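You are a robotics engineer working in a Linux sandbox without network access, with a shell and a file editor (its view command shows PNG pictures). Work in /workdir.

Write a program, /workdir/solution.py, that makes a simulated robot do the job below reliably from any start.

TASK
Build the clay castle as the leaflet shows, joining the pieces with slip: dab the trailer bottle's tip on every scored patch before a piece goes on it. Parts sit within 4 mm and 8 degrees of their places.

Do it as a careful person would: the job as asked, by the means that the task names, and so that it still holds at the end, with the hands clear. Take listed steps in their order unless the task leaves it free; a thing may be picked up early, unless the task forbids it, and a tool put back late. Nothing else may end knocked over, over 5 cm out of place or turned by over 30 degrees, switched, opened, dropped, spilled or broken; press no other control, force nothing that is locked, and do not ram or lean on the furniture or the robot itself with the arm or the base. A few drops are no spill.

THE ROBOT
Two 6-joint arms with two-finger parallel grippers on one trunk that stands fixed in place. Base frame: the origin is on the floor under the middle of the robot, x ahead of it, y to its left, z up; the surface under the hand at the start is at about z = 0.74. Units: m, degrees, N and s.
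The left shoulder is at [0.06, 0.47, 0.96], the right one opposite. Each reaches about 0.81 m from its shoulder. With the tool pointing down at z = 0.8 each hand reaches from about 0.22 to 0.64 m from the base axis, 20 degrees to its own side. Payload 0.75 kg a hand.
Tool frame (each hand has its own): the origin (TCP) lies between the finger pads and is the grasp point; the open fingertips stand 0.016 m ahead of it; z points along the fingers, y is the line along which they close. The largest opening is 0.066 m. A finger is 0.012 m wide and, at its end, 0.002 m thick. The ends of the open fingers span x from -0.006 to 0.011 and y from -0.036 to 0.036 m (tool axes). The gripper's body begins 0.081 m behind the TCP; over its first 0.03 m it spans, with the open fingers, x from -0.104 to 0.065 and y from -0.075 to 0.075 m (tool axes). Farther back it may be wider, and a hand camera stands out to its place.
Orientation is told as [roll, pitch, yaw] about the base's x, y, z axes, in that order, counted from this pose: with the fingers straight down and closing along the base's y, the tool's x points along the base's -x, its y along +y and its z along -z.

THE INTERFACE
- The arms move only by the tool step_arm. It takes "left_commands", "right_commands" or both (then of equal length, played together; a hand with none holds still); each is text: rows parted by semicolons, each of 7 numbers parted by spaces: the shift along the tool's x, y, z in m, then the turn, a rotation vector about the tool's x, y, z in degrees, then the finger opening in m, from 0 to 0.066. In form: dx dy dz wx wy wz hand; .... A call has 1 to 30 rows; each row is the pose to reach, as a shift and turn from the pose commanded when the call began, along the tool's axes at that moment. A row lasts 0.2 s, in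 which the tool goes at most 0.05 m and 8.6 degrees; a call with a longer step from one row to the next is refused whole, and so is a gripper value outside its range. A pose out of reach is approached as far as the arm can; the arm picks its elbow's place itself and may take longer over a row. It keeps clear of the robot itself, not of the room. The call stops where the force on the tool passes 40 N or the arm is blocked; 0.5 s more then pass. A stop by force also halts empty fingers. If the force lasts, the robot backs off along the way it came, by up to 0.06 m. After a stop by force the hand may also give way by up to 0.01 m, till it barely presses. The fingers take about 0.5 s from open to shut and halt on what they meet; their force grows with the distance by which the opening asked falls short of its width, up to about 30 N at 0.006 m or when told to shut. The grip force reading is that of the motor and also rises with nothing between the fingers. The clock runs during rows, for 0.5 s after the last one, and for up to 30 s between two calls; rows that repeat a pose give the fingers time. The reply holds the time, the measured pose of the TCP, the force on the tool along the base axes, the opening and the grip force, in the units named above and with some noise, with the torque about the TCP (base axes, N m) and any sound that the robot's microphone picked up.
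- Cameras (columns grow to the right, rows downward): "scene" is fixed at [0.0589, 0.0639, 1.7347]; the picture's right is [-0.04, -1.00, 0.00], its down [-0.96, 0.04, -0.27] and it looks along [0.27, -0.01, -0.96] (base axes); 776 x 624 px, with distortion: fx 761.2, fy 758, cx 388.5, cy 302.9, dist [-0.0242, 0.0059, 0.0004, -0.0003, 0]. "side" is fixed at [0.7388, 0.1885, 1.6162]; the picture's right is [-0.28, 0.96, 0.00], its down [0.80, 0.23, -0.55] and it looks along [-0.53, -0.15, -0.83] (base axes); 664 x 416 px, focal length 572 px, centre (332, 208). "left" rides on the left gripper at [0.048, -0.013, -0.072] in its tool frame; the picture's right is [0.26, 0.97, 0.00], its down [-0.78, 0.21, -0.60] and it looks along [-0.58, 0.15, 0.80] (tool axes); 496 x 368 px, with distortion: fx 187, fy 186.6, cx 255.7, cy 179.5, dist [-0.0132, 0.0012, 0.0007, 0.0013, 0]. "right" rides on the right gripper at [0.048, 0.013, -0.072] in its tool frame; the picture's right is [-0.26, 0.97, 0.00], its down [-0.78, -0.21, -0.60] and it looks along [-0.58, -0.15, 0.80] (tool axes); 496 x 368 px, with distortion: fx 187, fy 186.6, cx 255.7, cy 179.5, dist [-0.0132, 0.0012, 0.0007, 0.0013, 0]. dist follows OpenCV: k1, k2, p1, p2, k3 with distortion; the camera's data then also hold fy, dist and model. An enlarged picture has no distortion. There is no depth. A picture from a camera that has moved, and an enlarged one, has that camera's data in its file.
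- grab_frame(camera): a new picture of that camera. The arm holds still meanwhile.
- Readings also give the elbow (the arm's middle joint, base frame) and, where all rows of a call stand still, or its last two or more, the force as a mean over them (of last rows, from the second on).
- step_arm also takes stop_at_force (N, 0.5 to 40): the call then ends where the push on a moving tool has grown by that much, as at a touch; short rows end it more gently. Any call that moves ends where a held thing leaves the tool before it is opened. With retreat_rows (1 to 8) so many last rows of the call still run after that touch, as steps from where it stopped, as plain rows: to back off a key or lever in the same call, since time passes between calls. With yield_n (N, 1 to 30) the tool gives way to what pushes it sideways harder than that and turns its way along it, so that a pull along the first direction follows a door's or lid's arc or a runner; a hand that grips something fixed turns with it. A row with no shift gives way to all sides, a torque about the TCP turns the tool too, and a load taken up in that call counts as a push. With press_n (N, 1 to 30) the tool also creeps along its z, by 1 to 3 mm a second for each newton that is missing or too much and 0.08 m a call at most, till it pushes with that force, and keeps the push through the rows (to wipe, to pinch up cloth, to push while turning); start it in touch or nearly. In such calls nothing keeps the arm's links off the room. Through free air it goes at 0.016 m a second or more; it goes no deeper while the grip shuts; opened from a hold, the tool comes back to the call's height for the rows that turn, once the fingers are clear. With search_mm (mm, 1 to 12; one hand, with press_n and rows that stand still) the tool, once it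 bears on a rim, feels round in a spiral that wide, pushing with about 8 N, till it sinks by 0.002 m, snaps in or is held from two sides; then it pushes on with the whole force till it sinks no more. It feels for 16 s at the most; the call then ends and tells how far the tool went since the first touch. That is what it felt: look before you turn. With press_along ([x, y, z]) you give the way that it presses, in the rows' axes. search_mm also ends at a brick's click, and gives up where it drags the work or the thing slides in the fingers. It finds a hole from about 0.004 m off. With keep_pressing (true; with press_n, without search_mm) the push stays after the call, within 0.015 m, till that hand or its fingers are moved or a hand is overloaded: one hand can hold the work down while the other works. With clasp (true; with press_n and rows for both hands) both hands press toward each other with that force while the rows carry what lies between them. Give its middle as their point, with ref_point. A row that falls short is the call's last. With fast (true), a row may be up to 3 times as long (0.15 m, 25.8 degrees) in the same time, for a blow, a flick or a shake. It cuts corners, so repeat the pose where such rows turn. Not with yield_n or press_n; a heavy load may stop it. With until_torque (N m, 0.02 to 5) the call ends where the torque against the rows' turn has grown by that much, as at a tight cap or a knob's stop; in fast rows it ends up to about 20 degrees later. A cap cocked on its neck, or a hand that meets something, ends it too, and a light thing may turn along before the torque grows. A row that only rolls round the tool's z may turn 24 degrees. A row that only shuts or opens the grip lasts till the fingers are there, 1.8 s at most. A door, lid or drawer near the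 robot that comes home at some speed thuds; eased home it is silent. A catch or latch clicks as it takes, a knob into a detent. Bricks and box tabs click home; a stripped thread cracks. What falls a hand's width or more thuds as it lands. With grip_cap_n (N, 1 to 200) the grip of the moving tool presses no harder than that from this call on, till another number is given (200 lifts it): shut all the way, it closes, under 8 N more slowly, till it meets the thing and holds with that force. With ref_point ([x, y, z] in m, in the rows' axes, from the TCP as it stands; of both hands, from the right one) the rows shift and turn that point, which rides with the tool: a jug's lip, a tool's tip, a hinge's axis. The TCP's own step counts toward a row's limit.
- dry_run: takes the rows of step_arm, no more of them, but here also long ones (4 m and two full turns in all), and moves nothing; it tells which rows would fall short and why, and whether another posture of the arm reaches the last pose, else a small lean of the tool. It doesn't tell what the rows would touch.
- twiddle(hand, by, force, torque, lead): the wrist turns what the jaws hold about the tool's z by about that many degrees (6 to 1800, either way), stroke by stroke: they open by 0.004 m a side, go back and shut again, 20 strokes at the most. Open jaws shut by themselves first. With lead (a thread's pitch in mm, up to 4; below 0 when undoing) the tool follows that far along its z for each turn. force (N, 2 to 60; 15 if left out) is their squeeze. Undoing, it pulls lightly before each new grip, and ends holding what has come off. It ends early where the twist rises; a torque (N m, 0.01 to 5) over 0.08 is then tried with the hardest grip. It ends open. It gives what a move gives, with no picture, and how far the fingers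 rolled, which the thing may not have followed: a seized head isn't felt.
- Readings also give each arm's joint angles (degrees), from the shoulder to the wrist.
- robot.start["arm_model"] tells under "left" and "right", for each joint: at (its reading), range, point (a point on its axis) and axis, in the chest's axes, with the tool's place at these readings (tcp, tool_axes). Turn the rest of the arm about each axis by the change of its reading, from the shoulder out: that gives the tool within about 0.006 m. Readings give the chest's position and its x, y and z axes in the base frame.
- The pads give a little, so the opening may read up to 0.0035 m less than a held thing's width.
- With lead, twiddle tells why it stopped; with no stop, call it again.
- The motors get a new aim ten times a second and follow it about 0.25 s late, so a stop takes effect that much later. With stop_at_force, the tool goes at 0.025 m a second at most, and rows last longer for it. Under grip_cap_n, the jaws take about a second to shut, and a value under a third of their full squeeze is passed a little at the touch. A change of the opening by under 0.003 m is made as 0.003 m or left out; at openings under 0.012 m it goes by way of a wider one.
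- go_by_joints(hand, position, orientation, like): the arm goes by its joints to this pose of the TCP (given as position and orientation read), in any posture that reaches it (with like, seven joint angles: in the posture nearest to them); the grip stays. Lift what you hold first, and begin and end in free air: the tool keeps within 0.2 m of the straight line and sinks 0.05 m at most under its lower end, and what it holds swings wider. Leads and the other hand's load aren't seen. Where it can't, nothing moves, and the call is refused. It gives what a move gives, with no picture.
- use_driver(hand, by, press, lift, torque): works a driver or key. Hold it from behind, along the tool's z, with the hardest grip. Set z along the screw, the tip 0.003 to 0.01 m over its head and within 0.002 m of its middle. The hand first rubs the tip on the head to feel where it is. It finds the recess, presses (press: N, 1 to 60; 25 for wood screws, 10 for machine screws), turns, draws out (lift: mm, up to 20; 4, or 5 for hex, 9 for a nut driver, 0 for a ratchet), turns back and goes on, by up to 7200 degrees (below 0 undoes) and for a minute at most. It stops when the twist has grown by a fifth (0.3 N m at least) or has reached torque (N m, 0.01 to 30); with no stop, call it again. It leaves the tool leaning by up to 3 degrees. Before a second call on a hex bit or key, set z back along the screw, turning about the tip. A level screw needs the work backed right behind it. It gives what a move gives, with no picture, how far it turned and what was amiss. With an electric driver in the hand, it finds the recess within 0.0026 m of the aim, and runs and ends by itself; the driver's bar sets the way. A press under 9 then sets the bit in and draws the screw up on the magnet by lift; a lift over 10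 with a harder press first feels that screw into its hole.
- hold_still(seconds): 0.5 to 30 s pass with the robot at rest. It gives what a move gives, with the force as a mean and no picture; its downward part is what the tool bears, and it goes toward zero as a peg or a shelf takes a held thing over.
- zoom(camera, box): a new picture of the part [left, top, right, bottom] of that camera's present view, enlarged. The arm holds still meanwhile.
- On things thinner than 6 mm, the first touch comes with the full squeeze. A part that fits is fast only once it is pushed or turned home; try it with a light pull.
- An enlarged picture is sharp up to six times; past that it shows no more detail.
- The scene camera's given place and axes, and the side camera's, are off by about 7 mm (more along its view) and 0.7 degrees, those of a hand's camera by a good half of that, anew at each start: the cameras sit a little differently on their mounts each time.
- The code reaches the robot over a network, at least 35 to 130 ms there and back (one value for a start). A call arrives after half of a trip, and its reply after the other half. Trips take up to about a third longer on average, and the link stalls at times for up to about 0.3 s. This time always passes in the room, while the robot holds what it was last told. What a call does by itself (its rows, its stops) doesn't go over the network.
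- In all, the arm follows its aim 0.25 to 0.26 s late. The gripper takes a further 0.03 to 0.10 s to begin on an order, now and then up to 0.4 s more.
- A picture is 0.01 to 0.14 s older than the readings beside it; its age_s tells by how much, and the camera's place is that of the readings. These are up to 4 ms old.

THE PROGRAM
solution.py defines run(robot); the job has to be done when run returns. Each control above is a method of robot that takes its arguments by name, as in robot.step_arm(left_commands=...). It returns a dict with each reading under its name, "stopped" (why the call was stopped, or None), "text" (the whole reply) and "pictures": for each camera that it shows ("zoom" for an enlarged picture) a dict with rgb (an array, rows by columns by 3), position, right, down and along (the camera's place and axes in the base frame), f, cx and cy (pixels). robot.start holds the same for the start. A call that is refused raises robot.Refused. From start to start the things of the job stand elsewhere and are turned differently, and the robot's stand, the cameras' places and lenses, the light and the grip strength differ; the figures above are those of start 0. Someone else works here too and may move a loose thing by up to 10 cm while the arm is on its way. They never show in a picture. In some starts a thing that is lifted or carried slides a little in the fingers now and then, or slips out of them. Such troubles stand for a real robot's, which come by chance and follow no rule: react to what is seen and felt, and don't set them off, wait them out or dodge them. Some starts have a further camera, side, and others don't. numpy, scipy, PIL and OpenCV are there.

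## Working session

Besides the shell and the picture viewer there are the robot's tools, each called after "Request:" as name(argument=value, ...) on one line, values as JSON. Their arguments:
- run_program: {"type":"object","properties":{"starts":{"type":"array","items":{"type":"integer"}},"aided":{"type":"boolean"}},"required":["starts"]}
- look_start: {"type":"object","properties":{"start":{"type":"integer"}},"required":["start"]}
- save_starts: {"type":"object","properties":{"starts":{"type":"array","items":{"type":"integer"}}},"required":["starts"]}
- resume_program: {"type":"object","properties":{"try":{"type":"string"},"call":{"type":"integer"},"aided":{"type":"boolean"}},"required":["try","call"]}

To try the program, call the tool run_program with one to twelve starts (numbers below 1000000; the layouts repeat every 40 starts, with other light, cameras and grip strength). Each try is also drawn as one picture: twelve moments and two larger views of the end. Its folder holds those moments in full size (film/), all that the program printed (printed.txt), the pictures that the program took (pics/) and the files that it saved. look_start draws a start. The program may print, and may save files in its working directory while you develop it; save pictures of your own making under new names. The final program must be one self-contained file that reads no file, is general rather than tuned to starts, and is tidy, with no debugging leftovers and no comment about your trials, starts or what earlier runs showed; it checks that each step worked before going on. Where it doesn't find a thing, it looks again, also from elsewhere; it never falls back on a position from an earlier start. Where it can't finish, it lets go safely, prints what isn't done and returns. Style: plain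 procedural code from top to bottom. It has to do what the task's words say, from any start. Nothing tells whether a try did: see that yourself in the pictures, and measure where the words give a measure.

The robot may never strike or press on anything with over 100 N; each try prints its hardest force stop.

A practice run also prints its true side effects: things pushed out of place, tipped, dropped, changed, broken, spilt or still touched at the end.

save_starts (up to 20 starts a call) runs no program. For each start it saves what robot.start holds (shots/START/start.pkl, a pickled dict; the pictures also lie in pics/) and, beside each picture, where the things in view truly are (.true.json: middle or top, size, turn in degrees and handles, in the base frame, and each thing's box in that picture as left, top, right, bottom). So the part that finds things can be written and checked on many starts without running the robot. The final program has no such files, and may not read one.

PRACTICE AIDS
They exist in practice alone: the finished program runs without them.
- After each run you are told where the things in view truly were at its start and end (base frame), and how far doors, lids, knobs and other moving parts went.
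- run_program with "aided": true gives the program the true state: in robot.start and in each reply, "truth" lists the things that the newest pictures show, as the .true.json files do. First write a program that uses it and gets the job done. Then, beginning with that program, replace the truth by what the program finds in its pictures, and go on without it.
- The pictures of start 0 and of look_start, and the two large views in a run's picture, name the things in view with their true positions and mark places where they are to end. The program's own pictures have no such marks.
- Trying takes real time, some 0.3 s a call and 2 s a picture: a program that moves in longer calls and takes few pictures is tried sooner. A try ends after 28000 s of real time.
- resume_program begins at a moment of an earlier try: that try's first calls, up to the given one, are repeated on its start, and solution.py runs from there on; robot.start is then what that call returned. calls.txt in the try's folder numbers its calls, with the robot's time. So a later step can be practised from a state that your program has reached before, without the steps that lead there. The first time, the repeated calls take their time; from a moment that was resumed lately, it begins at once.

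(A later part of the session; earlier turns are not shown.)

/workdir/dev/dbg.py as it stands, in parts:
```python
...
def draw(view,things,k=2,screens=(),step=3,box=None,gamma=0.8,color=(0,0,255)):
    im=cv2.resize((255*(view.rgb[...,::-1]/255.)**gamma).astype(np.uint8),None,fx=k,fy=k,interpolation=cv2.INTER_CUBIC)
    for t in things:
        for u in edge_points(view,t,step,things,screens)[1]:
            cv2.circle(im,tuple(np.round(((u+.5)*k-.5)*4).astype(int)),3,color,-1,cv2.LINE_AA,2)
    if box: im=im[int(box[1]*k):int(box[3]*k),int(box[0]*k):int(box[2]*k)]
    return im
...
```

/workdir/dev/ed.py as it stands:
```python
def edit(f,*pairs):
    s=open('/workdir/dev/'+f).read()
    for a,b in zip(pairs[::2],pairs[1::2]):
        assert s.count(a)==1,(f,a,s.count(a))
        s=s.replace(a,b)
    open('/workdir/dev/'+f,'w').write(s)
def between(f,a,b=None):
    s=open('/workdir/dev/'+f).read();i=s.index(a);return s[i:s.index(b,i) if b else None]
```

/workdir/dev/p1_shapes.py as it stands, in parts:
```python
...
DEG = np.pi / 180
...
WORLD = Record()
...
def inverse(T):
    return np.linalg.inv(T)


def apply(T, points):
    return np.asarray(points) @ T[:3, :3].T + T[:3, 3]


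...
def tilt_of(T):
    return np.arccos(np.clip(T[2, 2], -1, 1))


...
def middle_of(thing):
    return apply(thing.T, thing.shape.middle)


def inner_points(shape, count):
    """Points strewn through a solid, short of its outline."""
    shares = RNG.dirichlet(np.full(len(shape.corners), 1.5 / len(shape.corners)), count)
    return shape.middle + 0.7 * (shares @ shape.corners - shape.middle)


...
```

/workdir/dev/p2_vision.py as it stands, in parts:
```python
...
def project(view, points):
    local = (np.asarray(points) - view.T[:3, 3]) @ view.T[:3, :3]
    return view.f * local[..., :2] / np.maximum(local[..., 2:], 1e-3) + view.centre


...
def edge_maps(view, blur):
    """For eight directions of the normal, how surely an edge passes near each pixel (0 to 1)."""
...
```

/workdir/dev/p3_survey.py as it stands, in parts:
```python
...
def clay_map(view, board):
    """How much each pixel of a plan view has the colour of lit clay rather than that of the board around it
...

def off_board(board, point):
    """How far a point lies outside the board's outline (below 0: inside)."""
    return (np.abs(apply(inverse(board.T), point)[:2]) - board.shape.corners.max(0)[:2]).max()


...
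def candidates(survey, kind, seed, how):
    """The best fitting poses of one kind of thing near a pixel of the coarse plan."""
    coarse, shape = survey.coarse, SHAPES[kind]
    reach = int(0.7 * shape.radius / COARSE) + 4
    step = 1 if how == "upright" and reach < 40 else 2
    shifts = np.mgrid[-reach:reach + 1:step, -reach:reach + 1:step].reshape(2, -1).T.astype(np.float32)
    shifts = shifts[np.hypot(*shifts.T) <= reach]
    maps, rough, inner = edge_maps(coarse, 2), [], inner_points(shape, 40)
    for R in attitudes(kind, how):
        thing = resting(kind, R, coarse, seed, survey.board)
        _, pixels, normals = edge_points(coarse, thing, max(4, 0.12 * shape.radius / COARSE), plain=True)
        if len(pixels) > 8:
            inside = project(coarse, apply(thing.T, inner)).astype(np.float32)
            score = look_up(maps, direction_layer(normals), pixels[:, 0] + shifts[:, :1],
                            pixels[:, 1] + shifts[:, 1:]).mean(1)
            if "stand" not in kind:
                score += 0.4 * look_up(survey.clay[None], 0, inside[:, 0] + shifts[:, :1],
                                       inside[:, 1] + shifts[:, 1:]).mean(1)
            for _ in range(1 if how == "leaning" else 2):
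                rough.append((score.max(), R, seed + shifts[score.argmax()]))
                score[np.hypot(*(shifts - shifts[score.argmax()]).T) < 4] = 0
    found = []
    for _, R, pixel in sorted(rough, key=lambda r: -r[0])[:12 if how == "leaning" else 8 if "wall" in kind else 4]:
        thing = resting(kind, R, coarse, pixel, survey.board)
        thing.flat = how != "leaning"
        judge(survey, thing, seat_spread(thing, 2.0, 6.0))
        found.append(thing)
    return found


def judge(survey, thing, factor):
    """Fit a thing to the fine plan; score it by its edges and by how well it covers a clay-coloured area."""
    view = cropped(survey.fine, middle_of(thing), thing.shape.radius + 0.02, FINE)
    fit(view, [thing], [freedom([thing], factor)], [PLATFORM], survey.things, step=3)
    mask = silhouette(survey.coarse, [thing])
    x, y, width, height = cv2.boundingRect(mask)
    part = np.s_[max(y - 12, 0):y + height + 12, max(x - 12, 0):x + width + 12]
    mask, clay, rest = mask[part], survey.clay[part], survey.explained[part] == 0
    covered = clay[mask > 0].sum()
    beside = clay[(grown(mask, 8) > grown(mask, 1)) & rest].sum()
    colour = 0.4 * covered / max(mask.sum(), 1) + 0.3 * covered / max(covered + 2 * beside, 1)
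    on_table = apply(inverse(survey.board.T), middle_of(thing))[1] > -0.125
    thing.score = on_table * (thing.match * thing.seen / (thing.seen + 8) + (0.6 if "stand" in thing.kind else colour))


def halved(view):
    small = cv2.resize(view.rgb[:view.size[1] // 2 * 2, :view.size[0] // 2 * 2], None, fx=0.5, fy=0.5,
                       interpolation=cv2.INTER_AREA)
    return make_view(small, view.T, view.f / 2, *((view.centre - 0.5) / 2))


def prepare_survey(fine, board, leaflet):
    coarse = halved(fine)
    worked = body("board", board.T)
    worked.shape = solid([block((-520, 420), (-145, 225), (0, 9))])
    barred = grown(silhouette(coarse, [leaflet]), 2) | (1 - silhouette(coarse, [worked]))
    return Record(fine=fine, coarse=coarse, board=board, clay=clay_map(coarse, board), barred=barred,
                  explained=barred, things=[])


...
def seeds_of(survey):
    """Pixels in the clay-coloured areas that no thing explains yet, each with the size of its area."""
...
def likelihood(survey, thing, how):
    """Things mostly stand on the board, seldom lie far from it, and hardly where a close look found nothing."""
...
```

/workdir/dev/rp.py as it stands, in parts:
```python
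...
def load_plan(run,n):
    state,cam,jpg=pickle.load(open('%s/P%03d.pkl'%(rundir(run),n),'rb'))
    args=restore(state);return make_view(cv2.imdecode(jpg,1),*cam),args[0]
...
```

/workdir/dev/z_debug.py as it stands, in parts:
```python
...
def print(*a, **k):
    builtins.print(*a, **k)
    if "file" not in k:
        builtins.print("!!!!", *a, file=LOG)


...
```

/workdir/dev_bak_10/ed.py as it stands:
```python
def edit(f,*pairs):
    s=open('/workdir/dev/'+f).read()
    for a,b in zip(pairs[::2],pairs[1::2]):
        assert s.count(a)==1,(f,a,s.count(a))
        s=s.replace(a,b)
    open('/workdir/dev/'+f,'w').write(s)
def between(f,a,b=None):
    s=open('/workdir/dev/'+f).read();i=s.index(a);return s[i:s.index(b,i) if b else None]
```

View /tmp/a.png

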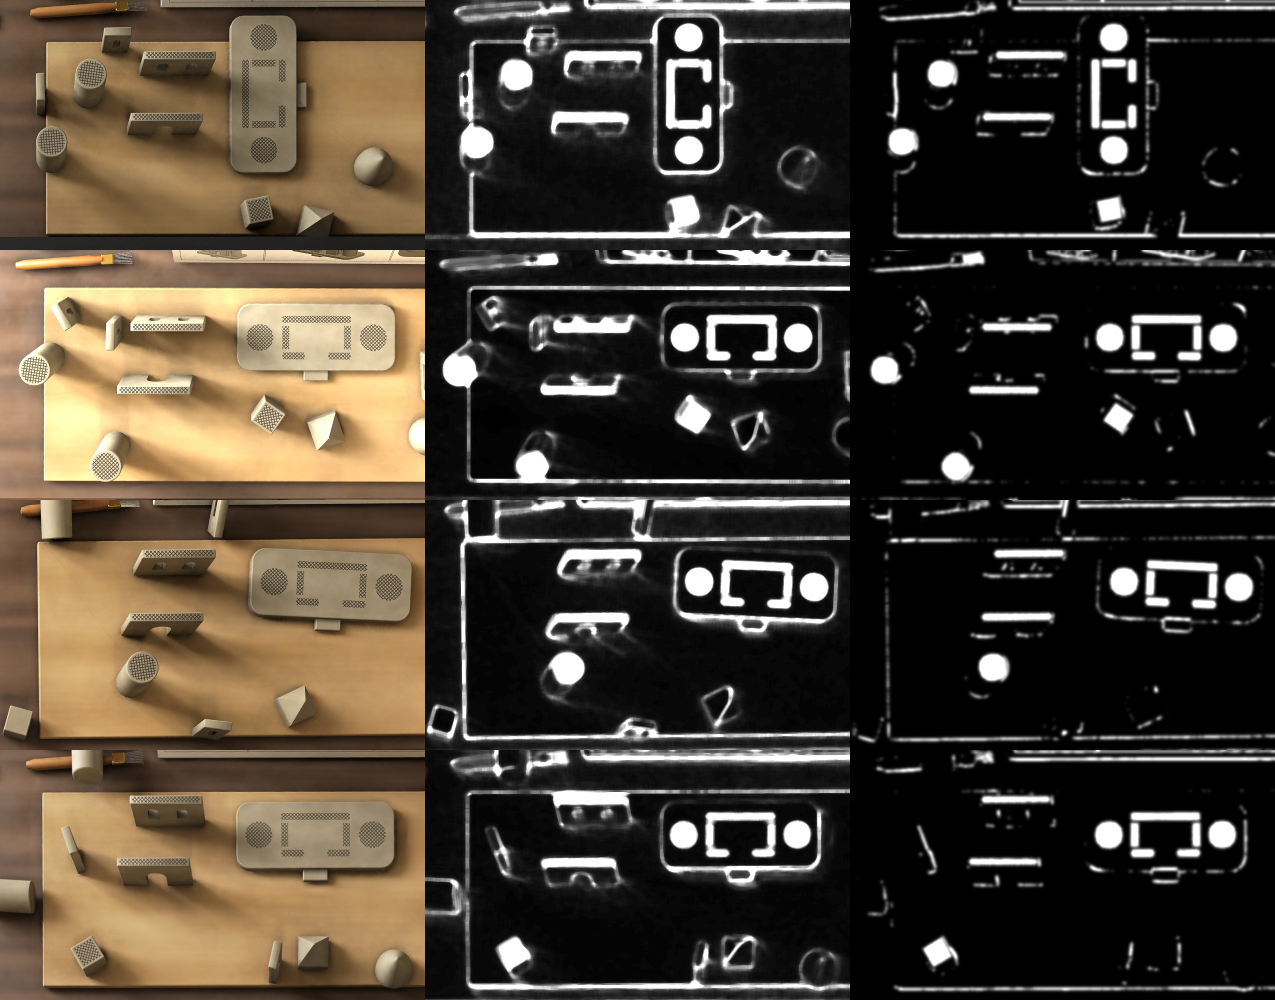

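```bash
cd /workdir/dev; cat > /tmp/e.py <<'E'
from ed import *
edit('p3_survey.py','''def off_board(board, point):''','''def hatch_map(view):
    """Where a fine plan shows the broad scored patches, at half its size."""
    light = cv2.GaussianBlur(np.log(view.rgb.mean(2).astype(np.float32) + 10), (0, 0), 0.6)
    lines = cv2.morphologyEx(light, cv2.MORPH_BLACKHAT, np.ones((5, 5), np.uint8)) > 0.1
    dense = cv2.GaussianBlur(np.float32(lines), (0, 0), 3)[1::2, 1::2] > 0.3
    return cv2.morphologyEx(np.uint8(dense), cv2.MORPH_OPEN, np.ones((9, 9), np.uint8))


def off_board(board, point):''',
'''    on_table = apply(inverse(survey.board.T), middle_of(thing))[1] > -0.125
''','''    if thing.kind in ("spire", "cone") or "wall" in thing.kind:
        colour -= 0.8 * survey.hatch[part][mask > 0].sum() / max(mask.sum(), 1)
    on_table = apply(inverse(survey.board.T), middle_of(thing))[1] > -0.125
''',
'''clay=clay_map(coarse, board), barred=barred,
                  explained=barred, things=[])''','''clay=clay_map(coarse, board), hatch=hatch_map(fine),
                  barred=barred, explained=barred, things=[])''',
'''    maps, rough, inner = edge_maps(coarse, 2), [], inner_points(shape, 40)
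''','''    maps, rough, inner = survey.edges, [], inner_points(shape, 40)
''')
edit('p3_survey.py','''    return Record(fine=fine, coarse=coarse, board=board, clay=clay_map(coarse, board), hatch=hatch_map(fine),
                  barred=barred, explained=barred, things=[])''','''    edges = edge_maps(coarse, 2) * (1 - cv2.erode(hatch, np.ones((5, 5), np.uint8)))
    return Record(fine=fine, coarse=coarse, board=board, clay=clay_map(coarse, board), hatch=hatch, edges=edges,
                  barred=barred, explained=barred, things=[])''',
'''    coarse = halved(fine)
    worked''','''    coarse, hatch = halved(fine), hatch_map(fine)
    worked''')
E
PYTHONPATH=. python3 /tmp/e.py; cat > /tmp/t.py <<'E'
exec(open('/workdir/dev/rp.py').read())
plan,_=load_plan('056_start5040',1)
sv=prepare_survey(plan,WORLD.board,WORLD.leaflet)
ims=[]
for P,kinds in (((0.221,0.057,0.762),('turret','spire')),((0.29,0.304,0.783),('tower','spire'))):
    seed=min(seeds_of(sv),key=lambda s:np.linalg.norm(s[0]-project(sv.coarse,np.array(P))))
    for kind in kinds:
        for how in ('upright','leaning'):
            c=candidates(sv,kind,seed[0],how)
            for t in c: t.lk=likelihood(sv,t,how)
            t=max(c,key=lambda t:t.score+t.lk)
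            print(' ',kind,how,'%.2f lk %.2f match %.2f firm %.2f seen %d'%(t.score,t.lk,t.match,t.firm,t.seen),(middle_of(t)*1000).round(),round(tilt_of(t.T)/DEG))
            u=seed[0]*2
            if kind!='spire': ims.append(draw(plan,[t],3,box=(u[0]-50,u[1]-50,u[0]+50,u[1]+50))[:295,:295])
print(plan.T[:3,3])
cv2.imwrite('/tmp/a.png',np.hstack(ims))
E
python3 /tmp/t.py
```

```text
  turret upright 1.30 lk 0.00 match 0.73 firm 0.47 seen 107 [217.  49. 762.] 0
  turret leaning 1.38 lk -0.05 match 0.81 firm 0.61 seen 108 [217.  50. 765.] 2
  spire upright 0.85 lk 0.00 match 0.65 firm 0.58 seen 120 [217.  48. 765.] 0
  spire leaning 0.85 lk -0.05 match 0.67 firm 0.53 seen 106 [215.  56. 760.] 152
  tower upright 1.18 lk 0.00 match 0.64 firm 0.55 seen 111 [286. 296. 783.] 0
  tower leaning 1.21 lk -0.05 match 0.65 firm 0.56 seen 75 [295. 296. 786.] 17
  spire upright 0.52 lk 0.00 match 0.43 firm 0.33 seen 139 [306. 296. 765.] 0
  spire leaning 0.74 lk -0.05 match 0.70 firm 0.56 seen 108 [308. 297. 763.] 101
[-0.068  0.321  2.045]
```

View /tmp/a.png

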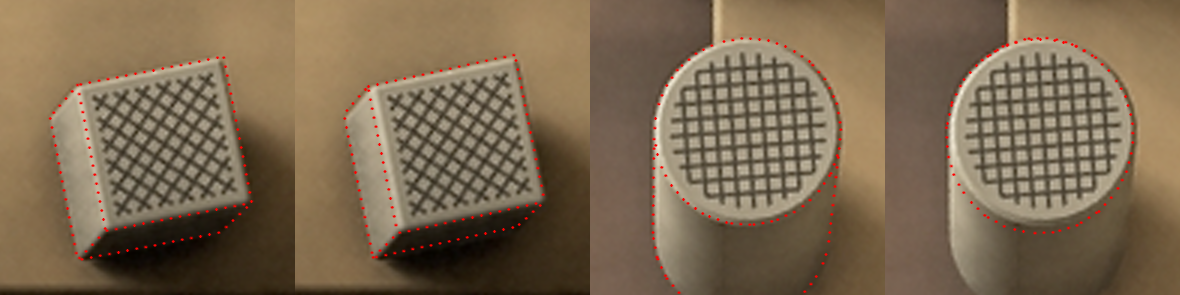

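```bash
cd /workdir/dev; cat > /tmp/e.py <<'E'
from ed import *
edit('p3_survey.py','''    maps, rough, inner = survey.edges, [], inner_points(shape, 40)
''','''    maps, rough, inner = edge_maps(coarse, 2), [], inner_points(shape, 40)
''','''    edges = edge_maps(coarse, 2) * (1 - cv2.erode(hatch, np.ones((5, 5), np.uint8)))
    return Record(fine=fine, coarse=coarse, board=board, clay=clay_map(coarse, board), hatch=hatch, edges=edges,
''','''    return Record(fine=fine, coarse=coarse, board=board, clay=clay_map(coarse, board), hatch=hatch_map(fine),
''','''    coarse, hatch = halved(fine), hatch_map(fine)
''','''    coarse = halved(fine)
''')
E
PYTHONPATH=. python3 /tmp/e.py
(OMP_NUM_THREADS=1 OPENBLAS_NUM_THREADS=1 nohup python3 dettest2.py > /tmp/det1.txt 2>&1 &)
cd ../runs; for r in 04[2-9] 05[0-6]; do for d in ${r}_*; do [ -f $d/printed.txt ] && grep -v PULL $d/printed.txt | sed 's/^[0-9]* s: //; s/(right hand.*//; s/(left hand.*//' | sort -u | cut -c1-70; done; done | sort | uniq -c | sort -rn | head -50; ls -d 04[2-9]_* 05[0-6]_* | wc -l
```

```text
     10 the right hand lost its hold
      6 the cone is not where the right hand expected it
      5 the short wall is not where it seemed to lie
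      3 the short wall is not where the left hand expected it
      3 the short wall is not seen on the castle
      3 the roof is not where the right hand expected it
      3 the right hand could only lay down what it held
      3 stuck
      2 the tower is not where the right hand expected it
      2 the spire is not where the right hand expected it
      2 the roof does not settle on its place
      2 the left hand lost its hold
      2 the gate wall met something on its way down
      2 the floor is not found
      2 the fingers did not close on the bottle
      2 the bottle is not where the right hand expected it
      2 the bottle is not where it seemed to lie
      2 Traceback (most recent call last):
      2 JOIN 5 turret age [49] first [49]
      2 AGAIN turret after 14 s floor [0 0 0]
      2 AGAIN cone after 17 s floor [-1  0  0]
      2 AGAIN cone after 15 s floor [0 0 0]
      2   File "<frozen runpy>", line 88, in _run_code
      2   File "<frozen runpy>", line 203, in _run_module_as_main
      1 window wall first age [255] last age [255]
      1 window wall first age [234] last age [234]
      1 window wall age at join [124]
      1 tower first age [456] last age [68]
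      1 tower first age [441] last age [70]
      1 the turret met nothing where it should
      1 the turret is not where the left hand expected it
      1 the turret is not where it seemed to lie
      1 the tower seems to have moved
      1 the tower is not where the left hand expected it
      1 the tower is not where it seemed to lie
      1 the tower does not settle on its place
      1 the stand is not where the right hand expected it
      1 the spire was let go leaning and has to be found again
      1 the spire seems to have moved
      1 the slip for the gate wall has dried
      1 the right arm stopped: stopped in row 7 
      1 the right arm stopped: stopped in row 6 
      1 the right arm stopped: stopped in row 3 
      1 the right arm stopped: stopped in row 11 
      1 the right arm cannot reach there
      1 the left hand could only lay down what it held
      1 the left arm stopped: stopped in row 14 
      1 the gate wall seems to have moved
73
```

```bash
cd /workdir/runs; grep -l "is not found\|lost its hold\|lay down" 04[2-9]_*/printed.txt 05[0-6]_*/printed.txt | while read f; do echo "$(dirname $f): $(grep "is not found\|lost its hold\|lay down\|Not done" $f | cut -c1-48 | sed 's/the //' | head -4 | tr '\n' ';')"; done; cat ../dev/p6_travel.py
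```

```text
042_start2001: 500 s: right hand lost its hold;780 s: right hand lost its hold;
042_start2010: 902 s: right hand lost its hold;
042_start2037: 330 s: left hand lost its hold;473 s: left hand lost its hold;506 s: left hand lost its hold;810 s: left hand lost its hold;
045_start2075: 798 s: right hand lost its hold;873 s: right hand lost its hold;1164 s: right hand lost its hold;
048_start3005: 1472 s: right hand lost its hold;
048_start3049: 1236 s: left hand lost its hold;
049_start4003: 663 s: right hand lost its hold;720 s: right hand lost its hold;
049_start4014: 764 s: right hand could only lay down what i;
049_start4020: 728 s: right hand could only lay down what i;
049_start4032: 1334 s: right hand could only lay down what ;
049_start4036: 632 s: right hand lost its hold;952 s: right hand lost its hold;
050_start4010: 765 s: right hand lost its hold;
051_start4003: 290 s: right hand lost its hold;
051_start4010: 785 s: right hand lost its hold;Not done: a gate wall sits off its place.;
052_start4009: 827 s: floor is not found;1124 s: left hand could only lay down what i;
052_start4014: 383 s: right hand lost its hold;
053_start3:     raise Trouble(f"{arm.name} hand lost its;
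054_start4041: 10 s: floor is not found;10 s: floor is not found;10 s: floor is not found;10 s: floor is not found;


# ---------------------------------------------------------------- free ways

def present():
    """The things whose place is known and which no hand holds."""
    return [t for t in WORLD.things if not t.lost and all(t is not arm.held for arm in WORLD.arms)]


def hand_solids(tool, opening):
    fingers = [body(f"finger {side}", tool @ pose(None, (0, side * opening / 2, 0))) for side in (1, -1)]
    return fingers + [body("palm", tool)]


def with_load(arm, tool):
    """The hand's solids at this pose, with what it holds."""
    if arm.held is None:
        return hand_solids(tool, arm.asked)
    return hand_solids(tool, arm.width) + [body(arm.held.kind, tool @ arm.grip)]


def gap(movers, things, far=0.03):
    """About the least distance between two groups of solids (below 0 if they overlap), or far if it is more."""
    middles = np.array([middle_of(t) for t in things]).reshape(-1, 3)
    radii = np.array([t.shape.radius for t in things])
    for mover in movers:
        for i in np.flatnonzero(np.linalg.norm(middles - middle_of(mover), axis=1) - radii < mover.shape.radius + far):
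            T = inverse(things[i].T) @ mover.T
            own, other = mover.shape, things[i].shape
            apart = np.linalg.norm(apply(T, own.middles)[:, None] - other.middles, axis=2)
            for j, k in np.argwhere(apart - own.radii[:, None] - other.radii < far):
                a, b = own.parts[j], other.parts[k]
                if (apply(T, a.corners) @ b.planes[:, :3].T + b.planes[:, 3]).min(0).max() < far:
                    depths = [apply(move, one.dots) @ two.planes[:, :3].T + two.planes[:, 3]
                              for one, two, move in ((a, b, T), (b, a, inverse(T)))]
                    far = min(far, max(min(d.max(1).min() for d in depths), *(d.min(0).max() for d in depths)))
    return far


def discomfort(arm, tools, slack=0.0):
    """For true poses of the tool: a cost that grows with its tilt and near the joints' ends; infinite out of reach."""
    room = joint_room(joints_for(arm, tools))
    tilt = np.arccos(np.clip(-tools[..., 2, 2], -1, 1))
    cost = (tilt / (45 * DEG)) ** 2 + 2 * np.clip(1 - room / (18 * DEG), 0, 1) ** 2
    return np.where((room > -slack) & (tilt < 63 * DEG + slack), cost, np.inf)


def lifted(arm, q, height):
    """Readings for the tool so much higher, drawn in toward the shoulder where the arm would be too short."""
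    _, wrist, tool = links(arm, q)
    out = wrist + height * UP - shoulder_of(arm)
    allowed = np.sqrt(max(np.linalg.norm(wrist - shoulder_of(arm)), 0.585) ** 2 - out[2] ** 2)
    inward = out * [1, 1, 0] * max(1 - allowed / np.linalg.norm(out[:2]), 0)
    higher = joints_of(arm, shifted(tool, height * UP - inward))
    if not np.abs(higher - q).max() < 70 * DEG:
        higher = q - np.eye(6)[1] * height / 0.5
    return np.clip(higher, np.minimum(LOWEST, q), np.maximum(HIGHEST, q))


def steps_between(arm, a, b):
    twist = twist_between(links(arm, a)[2], links(arm, b)[2])
    return np.linspace(a, b, int(np.linalg.norm(twist[:3]) / 0.02 + np.abs(b - a).max() / (14 * DEG)) + 2)[1:]


def ways_between(arm, a, b):
    """Ways from one set of readings to another, as the readings to pass: straight, and with a load also bent
    to either side, as far as it stays over the board."""
    yield []
    start, end = (tool_at(arm, q)[:3, 3] for q in (a, b))
    side = np.cross(UP, end - start)
    if arm.held is not None and np.linalg.norm(side) > 0.08:
        for sway, share in itertools.product((0, -0.04, 0.04, -0.08, 0.08), (0.5, 0.75, 0.25)):
            q, point = a + share * (b - a), start + share * (end - start) + sway * side / np.linalg.norm(side)
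            bend = joints_for(arm, pose(tool_at(arm, q)[:3, :3], point))
            inland = WORLD.board.shape.corners.max(0) - np.abs(apply(inverse(WORLD.board.T), point))
            if inland[:2].min() > 0.05 and joint_room(bend) > 0 and np.abs(bend - q).max() < 35 * DEG:
                yield [bend]


def way_to(arm, goal):
    """Legs that lead to the goal readings, no higher over the things than is needed."""
    things = present() + WORLD.fixtures
    ends = [tool_at(arm, q) for q in (arm.q, goal)]
    end_gaps = [gap(with_load(arm, T), things) for T in ends]
    far = np.linalg.norm(twist_between(*ends) * [1, 1, 0, 0.1, 0.1, 0.1]) > 0.05
    lowest = BOARD_Z + (0.10 if arm.held is None else 0.055) * far

    def spare_along(vias, worst):
        stops, spare = np.vstack([steps_between(arm, a, b) for a, b in zip([arm.q] + vias, vias + [goal])]), 1.0
        for q in np.vstack([stops[2::4], stops[::4], stops[1::2]]):
            tool = tool_at(arm, q)
            needed = min([22 * MM] + [g - 3 * MM + 0.4 * np.linalg.norm(twist_between(T, tool) * [1, 1, 0, .1, .1, .1])
                                      for g, T in zip(end_gaps, ends)])
            spare = min(spare, gap(with_load(arm, tool), things, needed + 1 * MM) - needed)
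            if spare < worst:
                break
        return spare

    best = (-14 * MM, None)
    levels = [max(lowest, T[2, 3]) + np.array([0, 0.025, 0.055, 0.09, 0.135, 0.19, 0.25]) for T in ends]
    for pair in sorted(itertools.product(*levels), key=lambda pair: sum(pair) + max(pair)):
        up, down = ([lifted(arm, q, level - T[2, 3])] if level > T[2, 3] + 4 * MM else []
                    for q, T, level in zip((arm.q, goal), ends, pair))
        for bends in ways_between(arm, (up + [arm.q])[0], (down + [goal])[0]):
            vias = up + bends + down
            spare = spare_along(vias, 0.0 if bends else best[0])
            if spare >= 0:
                return [(q, 1) for q in vias]
            if spare > best[0] and not bends:
                best = (spare, vias)
    if best[1] is None:
        raise Trouble(f"the {arm.name} hand has no free way")
    return [(q, 1) for q in best[1]]


def approach(arm, tool):
    """Travel to a pose in free air and come to rest on it from above."""
    goal = joints_for(arm, tool)
    if not joint_room(goal) > -4 * DEG:
        raise Trouble(f"the {arm.name} arm cannot reach there")
    settle(arm, goal, way_to(arm, raised(arm, goal, 12 * MM * UP)))


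def back_off(arm, shift, gently=False):
    """Move the tool straight by this shift."""
    goal = joints_for(arm, shifted(tool_at(arm), shift))
    if not (joint_room(goal) > -4 * DEG and np.abs(goal - arm.q).max() < 45 * DEG):
        goal = lifted(arm, arm.q, np.linalg.norm(shift))
    drive(arm, [(arm.q + share * (goal - arm.q), rows) for share, rows in [(0.17, 9)] * gently + [(0.3, 2), (1, 2)]])


def park(arm):
    if not arm.parked:
        goal = joints_of(arm, pose(TOOL_DOWN, (0.3, -0.6 * arm.side, 1.0)))
        drive(arm, way_to(arm, goal) + [(goal, 1)])
        arm.parked = True
```

```bash
cd /workdir/dev; cat p4_arm.py; cat p9_route.py
```

```text
# ---------------------------------------------------------------- the arms

TOOL_DOWN = np.diag([-1.0, 1.0, -1.0])
UPPER_ARM = np.array([0.0596, 0, 0.3])
FOREARM, WRIST_TO_TOOL, WIDEST = 0.3, 0.1997, 0.066
LOWEST = np.array([-120, -70, 31, -150, 18, -166]) * DEG
HIGHEST = np.array([120, 69, 160, 150, 116, 166]) * DEG
PLAY = np.array([0.25, 0.72, 0.36, 0.1, 0.1, 0.22]) * DEG
SAG = np.array([0.0, 1.15, 0.0, 0.0, 0.5, 0.0]) * DEG
ERROR_SPREAD = np.r_[np.array([1.2, 1.2, 1.2, 2.2, 2.2, 2.2]) * DEG, [1.5 * MM] * 3, [0.35 * DEG] * 3,
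                     12 * MM, 12 * MM, 2 * MM, 0.15 * DEG, 0.15 * DEG, 0.8 * DEG, [0.9 * MM] * 3, [0.2 * DEG] * 3]


def shoulder_of(arm):
    return np.array([0.06, -0.47 * arm.side, 0.96])


def nearest_arm(point):
    return min(WORLD.arms, key=lambda arm: np.linalg.norm(shoulder_of(arm) - point))


def links(arm, q):
    """The elbow, the wrist and the tool's pose at these joint readings."""
    upper = rot_z(arm.side * q[0]) @ rot_y(q[1])
    lower = upper @ rot_y(q[2])
    R = lower @ rot_z(arm.side * q[3]) @ rot_y(q[4]) @ rot_z(arm.side * q[5])
    elbow = shoulder_of(arm) + upper @ UPPER_ARM
    wrist = elbow + FOREARM * lower[:, 2]
    return elbow, wrist, pose(R, wrist + WRIST_TO_TOOL * R[:, 2])


def joints_of(arm, T):
    """The joint readings for read tool poses (any leading axes); NaN where a pose is out of reach."""
    x, y, z = np.moveaxis(T[..., :3, 3] - WRIST_TO_TOOL * T[..., :3, 2] - shoulder_of(arm), -1, 0)
    waist, out, upper = np.arctan2(y, x), np.hypot(x, y), np.linalg.norm(UPPER_ARM)
    cosine = (out * out + z * z - upper ** 2 - FOREARM ** 2) / (2 * upper * FOREARM)
    bend = np.arccos(np.where(np.abs(cosine) <= 1, cosine, np.nan))
    crank = np.arctan2(UPPER_ARM[0], UPPER_ARM[2])
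    lean = np.arctan2(out, z) - np.arctan2(FOREARM * np.sin(bend), upper + FOREARM * np.cos(bend)) - crank
    pitch = (lean + bend + crank)[..., None]
    radial = np.cos(waist)[..., None] * T[..., 0, :3] + np.sin(waist)[..., None] * T[..., 1, :3]
    across = np.cos(waist)[..., None] * T[..., 1, :3] - np.sin(waist)[..., None] * T[..., 0, :3]
    under = np.cos(pitch) * radial - np.sin(pitch) * T[..., 2, :3]
    along = np.sin(pitch) * radial + np.cos(pitch) * T[..., 2, :3]
    return np.stack([arm.side * waist, lean, bend + crank, arm.side * np.arctan2(across[..., 2], under[..., 2]),
                     np.arccos(np.clip(along[..., 2], -1, 1)),
                     arm.side * np.arctan2(along[..., 1], -along[..., 0])], -1)


def small_move(twist):
    return pose(rot_about(twist[3:]), twist[:3])


def base_error(error):
    return twisted(np.eye(4), error[12:18], np.array([0.4, 0, BOARD_Z]))


def tool_at(arm, q=None, error=None):
    """Where the fingers truly are at these readings. The error holds offsets of the joints, of the tool,
    of the base against the scene picture, and a rest that is true only near the last look."""
    q = arm.q if q is None else q
    error = arm.error if error is None else error
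    return base_error(error) @ links(arm, q + error[:6])[2] @ small_move(error[6:12] + error[18:])


def joints_for(arm, T):
    """The readings at which the fingers truly have these poses."""
    error = arm.error
    return joints_of(arm, inverse(base_error(error)) @ T @ inverse(small_move(error[6:12] + error[18:]))) - error[:6]


def joint_room(q):
    """How far the nearest joint is from the end of its useful range (below 0: out of reach)."""
    return np.nan_to_num(np.minimum(q - LOWEST, HIGHEST - q).min(-1), nan=-1.0)


def read_pose(reply, arm):
    R = Rotation.from_euler("xyz", reply[arm.name + "_orientation"], degrees=True).as_matrix()
    return pose(R @ TOOL_DOWN, reply[arm.name + "_position"])


def take_readings(reply):
    WORLD.time = reply["t"]
    for arm in WORLD.arms:
        arm.q = joints_of(arm, read_pose(reply, arm))
        if np.isnan(arm.q).any():
            arm.q = np.delete(np.array(reply[arm.name + "_joint angles"], float), 2) * DEG
        arm.opening = reply[arm.name + "_opening"]


def new_arm(name, start):
    arm = Record(name=name, side=1.0 if name == "right" else -1.0, asked=WIDEST, held=None, grip=None, width=0.0,
                 error=np.zeros(24), doubt=np.diag(ERROR_SPREAD ** 2), last_look=None, looks=0, fingers_found=False,
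                 clay=None, adrift=False, jolted=False,
                 way=np.zeros(6), lag=np.zeros(6), last_settled=np.zeros(6), parked=False)
    tool = read_pose(start, arm)
    arm.command = pose(TOOL_DOWN if np.trace(TOOL_DOWN @ tool[:3, :3]) > 2.99 else tool[:3, :3],
                       tool[:3, 3] + 0.005 * UP)
    arm.lens = view_of(start["pictures"][name])
    arm.mount = inverse(tool) @ arm.lens.T
    return arm


def send(arm, poses, **options):
    """Command these read poses, in rows short enough for the arm."""
    rows = []
    for T in poses:
        last = rows[-1] if rows else arm.command
        twist = twist_between(last, T)
        count = int(max(np.linalg.norm(twist[:3]) / 0.048, np.linalg.norm(twist[3:]) / (8.3 * DEG))) + 1
        rows += [twisted(last, twist * k / count, last[:3, 3]) for k in range(1, count + 1)]
    for first in range(0, len(rows), 30):
        steps = [inverse(arm.command) @ T for T in rows[first:first + 30]]
        text = ";".join(" ".join(f"{n:.6f}" for n in (*S[:3, 3], *rot_vector(S[:3, :3]) / DEG, arm.asked))
                        for S in steps)
        reply = WORLD.robot.step_arm(**{arm.name + "_commands": text}, **options)
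        take_readings(reply)
        arm.command = arm.command @ steps[-1]
        arm.command[:3, :3] = Rotation.from_matrix(arm.command[:3, :3]).as_matrix()
        dropped = arm.held is not None and ("left the tool" in reply["text"] or arm.opening < 3 * MM)
        if dropped:
            arm.held.lost, arm.held = True, None
        if dropped or reply["stopped"] or "out of reach" in reply["text"]:
            if reply["stopped"]:
                arm.command = read_pose(reply, arm)
            else:
                arm.command = links(arm, arm.q - expected_lag(arm, arm.q, arm.way))[2]
            arm.way, arm.adrift = np.zeros(6), True
            raise Trouble(f"the {arm.name} hand lost its hold" if dropped else
                          f"the {arm.name} arm stopped: {reply['stopped'] or 'out of reach'}")


def expected_lag(arm, q, way):
    """How far weight and friction leave the joints from their aims after they have moved that way."""
    load = np.linalg.norm((links(arm, q)[1] - shoulder_of(arm))[:2]) / 0.47
    return arm.lag + SAG * [1, 1.6 * load - 0.6, 1, 1, 1, 1] - way * PLAY * [1, load, 1, 1, 1, 1]


def drive(arm, legs):
    """Go through joint readings, each in at least so many rows, aiming past them by the expected lag."""
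    if not min(joint_room(goal) for goal, _ in legs) > -5 * DEG:
        raise Trouble(f"the {arm.name} arm cannot reach there")
    last, poses = arm.q, []
    for goal, rows in legs:
        twist = twist_between(links(arm, last)[2], links(arm, goal)[2])
        rows = max(rows, int(max(np.linalg.norm(twist[:3]) / 0.04, np.linalg.norm(twist[3:]) / (7.5 * DEG),
                                 np.abs(goal - last).max() / (7.5 * DEG))) + 1)
        arm.way = np.where(np.abs(goal - last) > 0.05 * DEG, np.sign(goal - last), arm.way)
        poses += [links(arm, q - expected_lag(arm, q, arm.way))[2] for q in np.linspace(last, goal, rows + 1)[1:]]
        last = goal
    arm.parked = False
    send(arm, poses)


def raised(arm, q, shift):
    """Readings for the tool, or the foot of what it holds, shifted upward and leaning slightly, so that on the way
    back to q the three big joints all turn forward: only then does their friction repeat."""
    foot = np.eye(4) if arm.held is None else arm.grip
    now = links(arm, q)[2] @ foot
    J = np.array([twist_between(now, links(arm, q + 1e-5 * e)[2] @ foot) / 1e-5 for e in np.eye(6)]).T
    leads = -np.array([0.4, 0.95]) * DEG * np.linalg.norm(shift) / (12 * MM)
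    return q + np.linalg.lstsq(np.vstack([J[:3], np.eye(6)[[0, 2]], 0.01 * J[3:]]), np.r_[shift, leads, 0, 0, 0],
                               rcond=None)[0]


def settle(arm, goal, before=(), way=UP, touch=False):
    """Come down slowly on these readings. Gives the height by which the tool stayed above them."""
    if not joint_room(goal) > -5 * DEG:
        raise Trouble(f"the {arm.name} arm cannot reach there")
    legs = list(before)
    run = (goal - (legs[-1][0] if legs else arm.q))[:3] / DEG
    if (run < [0.15, 0.35, 0.4]).any() or run.max() > 4:
        legs.append((raised(arm, goal, 12 * MM * way), int(np.clip(np.abs(run).max() / 1.2, 3, 7))))
    drive(arm, legs + [(goal, 5)])
    short = tool_at(arm)[2, 3] - tool_at(arm, goal)[2, 3]
    if not touch and arm.adrift:
        arm.command, arm.adrift = links(arm, arm.q - expected_lag(arm, arm.q, arm.way))[2], False
    elif not touch and short < 8 * MM:
        arm.lag = arm.lag + (arm.q - goal) * (0.55 if np.abs(goal - arm.last_settled).max() < 6 * DEG else 0.9)
        arm.last_settled = goal
    return short


def set_fingers(arm, opening):
    arm.asked = float(np.clip(opening, 0, WIDEST))
    send(arm, [arm.command])


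# ---------------------------------------------------------------- grasps, and routes by way of the board

# For each kind: the axis along which the fingers close, x and z of the spot that they pinch, how far their
# tips go past it (all in mm), and a cost.
PINCHES = {
    "window wall": [(1, 0, 44, 7, 0), (2, 0, 0, 7, 1)],
    "gate wall": [(1, 0, 46, 7, 0), (2, 22, 0, 7, 1)],
    "short wall": [(1, 0, 49.5, 7, 0), (1, 0, 10, 7, 1), (0, 0, 42, 7, 0.2), (0, 0, 28, 7, 0.4), (0, 0, 13, 7, 1)]
    + [(1, x, z, 5, 1.5) for x in (-9, 9) for z in (49.5, 28, 7)],
    "roof": [(1, 0, 4.5, 7, 0)],
    "turret": [(1, 0, 14, 7, 0), (2, 0, 0, 7, 0.2), (1, 0, 14, -2, 0.5), (2, 0, 0, -2, 0.7)],
    "spire": [(1, 0, 5, 7, 0)],
    "tower": [(1, 0, 52, 7, 0), (1, 0, 36, 7, 0.3), (1, 0, 18, 7, 1.5), (1, 0, 62, 5, 2.5), (1, 0, 67, 4, 4)],
    "cone": [(1, 0, 5, 7, 0)],
    "bottle": [(1, 0, 112, 7, 0), (1, 0, 96, 7, 0.2), (1, 0, 82, 7, 0.5)],
}
PADS = np.array([2.65, 0, 11]) * MM
SELF_RIGHTING = ("cone", "spire")  # Let go on the edge of their foot, these settle upright.
CARRY_COST = 3.0
LETTING_GO = 3 * MM  # The fingers need to open this much less to let go than to come down around a thing.


def grasps_of(kind):
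    """Tool poses in the thing's frame, with the fingertips inside its outline; their widths and costs."""
    shape, found = SHAPES[kind], []
    low, high = shape.parts[0].corners.min(0), shape.parts[0].corners.max(0)
    for (axis, x, z, past, cost), sign, angle in itertools.product(PINCHES[kind], (1, -1), range(0, 360, 10)):
        closing = sign * np.eye(3)[axis]
        along = rot_about(closing * angle * DEG) @ np.eye(3)[(axis + 1) % 3]
        across = np.cross(closing, along)
        spot = np.where(closing, (low + high) / 2, np.array([x, 0, z]) * MM)
        room = np.where(along > 0, high - spot, spot - low) - 1.6 * MM - 5 * MM * np.abs(across)
        advance = min([past * MM] + [r / abs(a) for r, a in zip(room, along) if abs(a) > 0.1])
        T = pose(np.c_[across, closing, along], spot + (advance - 16 * MM) * along - PADS[0] * across)
        if (sign > 0 or axis == 2) and advance > -2.5 * MM and gap([body("palm", T)], [body(kind, np.eye(4))]) > 0:
            found.append((T, (high - low)[axis], cost + max(across[2], 0) + (7 * MM - advance) / (15 * MM)))
    return Record(**dict(zip(("T", "width", "cost"), map(np.array, zip(*found)))))


def way_out(tool):
    """The most upward direction that keeps the open fingers on both sides of a thing."""
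    way = UP - tool[2, 1] * tool[:3, 1]
    return way / np.linalg.norm(way)


def corridor(tool, opening, others, rise):
    return min(gap(hand_solids(shifted(tool, h * way_out(tool)), opening), others, 14 * MM)
               for h in np.linspace(0, rise, int(rise / 0.02) + 2))


def crowding(tool, width, others, rise, slack=0.0):
    """A cost that grows as the open hand, on its way down, comes near other things or the ground."""
    opening = min(width + 12 * MM, WIDEST)
    near = corridor(tool, opening, others, rise)
    low = gap(hand_solids(tool, opening), [TABLE, WORLD.board], 1 * MM)
    if near < -2 * MM - slack or low < -2.5 * MM - slack:
        return np.inf
    return 3 * (1 - near / (14 * MM)) ** 2 + 4 * max(1.5 - near / MM, 0) + (1 - low / MM) / 2


def roomy_opening(tool, width, others):
    """The opening that leaves most room on both sides of each finger."""
    def room(opening):
        low = gap(hand_solids(tool, opening), [TABLE, WORLD.board], 1 * MM)
        return min(corridor(tool, opening, others, 0.02), (opening - width) / 2) + 2 * low

    return max((min(width + extra * MM, WIDEST) for extra in (7, 10, 13, 18, 24)), key=room)


def hand_costs(arm, tools, rise, slack=0.0):
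    """The discomfort of many tool poses and of those above them; infinite where the palm would meet the board."""
    cost = np.full(tools.shape[:-2], np.inf)
    chosen = (tools[..., 2, 2] < slack - 0.45) & (np.abs(tools[..., 2, 1]) < 0.65 + slack)
    some = tools[chosen]
    clear = (some[:, 2, :3] @ SHAPES["palm"].corners.T).min(1) + some[:, 2, 3] - BOARD_Z
    low = discomfort(arm, some, slack) + 6 * some[:, 2, 1] ** 2
    low += np.where(clear < -3 * MM - 0.1 * slack, np.inf, np.maximum(1 - clear / (15 * MM), 0))
    some[:, 2, 3] += np.broadcast_to(rise, cost.shape)[chosen] + 12 * MM
    cost[chosen] = np.maximum(low, discomfort(arm, some, slack))
    return cost


def cheapest(cost, extra):
    """The index of the least cost and that cost; the part extra(index) is worked out only for the likely ones."""
    checked = np.zeros(len(cost), bool)
    while cost.min(initial=np.inf) < np.inf and not checked[cost.argmin()]:
        i = cost.argmin()
        cost[i], checked[i] = cost[i] + extra(i), True
    return (cost.argmin(), cost.min()) if len(cost) else (0, np.inf)


def free_places(piece, others, lying):
    """Poses in which a piece could rest on free parts of the board, with a cost for each."""
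    board, shape, cell, corner = WORLD.board, piece.shape, 2 * MM, np.array([-0.4, -0.2])
    taken = np.zeros((200, 400), np.uint8)
    for thing in others:
        for part in thing.shape.parts:
            outline = ((apply(inverse(board.T) @ thing.T, part.corners)[:, :2] - corner) / cell).astype(np.int32)
            cv2.fillConvexPoly(taken, cv2.convexHull(outline), 1)
            cv2.polylines(taken, [cv2.convexHull(outline)], True, 1, 1 + 12 * among(thing, [WORLD.floor, WORLD.stand]))
    room = cv2.distanceTransform(1 - taken, cv2.DIST_L2, 5) * cell
    spots = np.array(list(itertools.product(np.arange(-0.3, 0.301, 0.01), np.arange(-0.1, 0.101, 0.01))))
    zones = np.floor(spots[:, 0] / 0.0751) * 2 + (spots[:, 1] > 0)
    poses, costs = [], []
    faces = lying_faces(piece.kind) + [rot_x(40 * DEG)] * (piece.kind in SELF_RIGHTING)
    for R in [np.eye(3)] + (faces if lying else []):
        upright = R[2, 2] > 0.9
        for yaw in np.arange(0, 360 / (shape.turns or 360), 15) if upright else np.arange(0, 360, 30):
            turn = rot_z(yaw * DEG) @ R
            dots = (shape.parts[0].dots - shape.middle) @ turn.T
            foot = spots[:, None] + dots[:, :2]
            column, row = ((foot - corner) / cell).astype(int).transpose(2, 0, 1)
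            inland = (board.shape.corners.max(0)[:2] - np.abs(foot)).min((1, 2))
            spare = np.minimum(room[row, column].min(1), 4 * (inland - 4 * MM))
            for zone in np.unique(zones):
                i = np.argmax(np.where(zones == zone, spare, -1))
                if spare[i] > 12 * MM:
                    middle = np.r_[spots[i], BOARD_Z - TABLE_Z - ((shape.corners - shape.middle) @ turn[2]).min()]
                    poses.append(board.T @ pose(turn, middle - turn @ shape.middle))
                    costs.append(2 * max(1 - spare[i] / 0.05, 0) + 0.7 * (not upright))
    return np.array(poses).reshape(-1, 4, 4), np.array(costs)


def cheapest_chain(least):
    """least[state, arm, grasp] is the cost of holding so in state 0 (start), 1 (goal) or on the board.
    Gives the total and the carries as (from, to, arm, grasp)."""
    to_go, from_place = [least[1]], []
    for _ in range(3 if len(least) > 2 else 0):
        from_place.append((least[2:] + to_go[-1]).min((1, 2)) + CARRY_COST)
        to_go.append((least[2:] + from_place[-1][:, None, None]).min(0))
    totals = [(least[0] + cost).min() for cost in to_go]
    state, carries = 0, []
    for remaining in range(int(np.argmin(totals)), -1, -1):
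        arm, grasp = np.unravel_index(np.argmin(least[state] + to_go[remaining]), least.shape[1:])
        target = 2 + np.argmin(least[2:, arm, grasp] + from_place[remaining - 1]) if remaining else 1
        carries.append((state, target, arm, grasp))
        state = target
    return min(totals), carries


def askew(tools, angle):
    """Tool poses turned about the upright line through their pads: the closing fingers then turn the thing."""
    turned = pose(rot_z(angle)) @ tools
    turned[..., :3, 3] = tools[..., :3, 3] + (tools[..., :3, :3] - turned[..., :3, :3]) @ PADS
    return turned


def chain_through(piece, goals, goal_costs, places, place_costs, rise, others):
    """The first carry of the cheapest chain from where the piece is, by way of these places, to one of the goals."""
    grasps, likes = grasps_of(piece.kind), likes_of(piece.shape)
    skews = np.array([0] if piece.flat and not piece.shape.turns else [0, -14, 14, -27, 27]) * DEG
    poses = np.concatenate([[piece.T] * len(skews), goals, places])
    tools = (poses[:, None] @ likes)[:, :, None] @ grasps.T
    tools[:len(skews)] = [askew(tools[0], skew) for skew in skews]
    states = np.r_[[0] * len(skews), [1] * len(goals), 2 + np.arange(len(places))]
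    extras = np.r_[np.abs(skews) / (6 * DEG), goal_costs, np.asarray(place_costs) / 2]
    spans = np.r_[0.032 * np.abs(np.sin(skews)), [-LETTING_GO] * len(goals), np.zeros(len(places))]
    tools = tools.reshape(-1, len(grasps.T), 4, 4)
    states, extras, spans = (np.repeat(a, len(likes)) for a in (states.astype(int), extras, spans))
    rises, first = np.where(states == 1, rise, 0.04), np.searchsorted(states, np.arange(states[-1] + 2))
    cost = np.stack([hand_costs(arm, tools, rises[:, None]) + grasps.cost / 2 + extras[:, None]
                     for arm in WORLD.arms], 1)
    least, checked = np.minimum.reduceat(cost, first[:-1]), set()

    def best_in(state, arm, grasp):
        return first[state] + cost[first[state]:first[state + 1], arm, grasp].argmin()

    for _ in range(1500):
        total, carries = cheapest_chain(least)
        if total == np.inf:
            break
        holds = {(best_in(state, arm, grasp), grasp) for *ends, arm, grasp in carries for state in ends} - checked
        if not holds:
            _, end, arm, grasp = carries[0]
            start = best_in(0, arm, grasp)
            return Record(arm=WORLD.arms[arm], grasp=inverse(piece.T) @ tools[start, grasp], width=grasps.width[grasp],
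                          span=grasps.width[grasp] + spans[start], cost=total, last=end == 1,
                          place=poses[best_in(end, arm, grasp) // len(likes)])
        for i, grasp in holds:
            cost[i, :, grasp] += crowding(tools[i, grasp], grasps.width[grasp] + spans[i], others, rises[i])
            least[states[i], :, grasp] = cost[first[states[i]]:first[states[i] + 1], :, grasp].min(0)
        checked |= holds
    return None


def route(piece, goals, goal_costs, rise, near):
    """The first carry of the cheapest way to one of the goals, past the near things: straight there, or by new
    grasps on the board. None if there is no way."""
    others = near + [WORLD.leaflet, PLATFORM]
    carry = chain_through(piece, goals, goal_costs, np.zeros((0, 4, 4)), [], rise, others)
    if piece is not WORLD.bottle and (carry is None or carry.cost > CARRY_COST + 1.5):
        places, costs = free_places(piece, near, tilt_of(piece.T) > 40 * DEG)
        carry = chain_through(piece, goals, goal_costs, places, costs, rise, others) or carry
    return carry


def best_place(arm, poses, rise, extras=0.0):
    """The index of the pose that the held thing can best be set down in; less strict than the planning was."""
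    others = present() + [WORLD.leaflet, PLATFORM]
    tools = poses @ inverse(arm.grip)
    cost = hand_costs(arm, tools, rise, 2.5 * DEG) + extras
    cost += 0.15 * np.nan_to_num(np.abs(joints_for(arm, tools) - arm.q).max(1))
    best, total = cheapest(cost, lambda i: crowding(tools[i], arm.width - LETTING_GO, others, rise, 1.5 * MM))
    if total == np.inf:
        raise Trouble(f"the {arm.held.kind} cannot be set down there as it is held")
    return best
```

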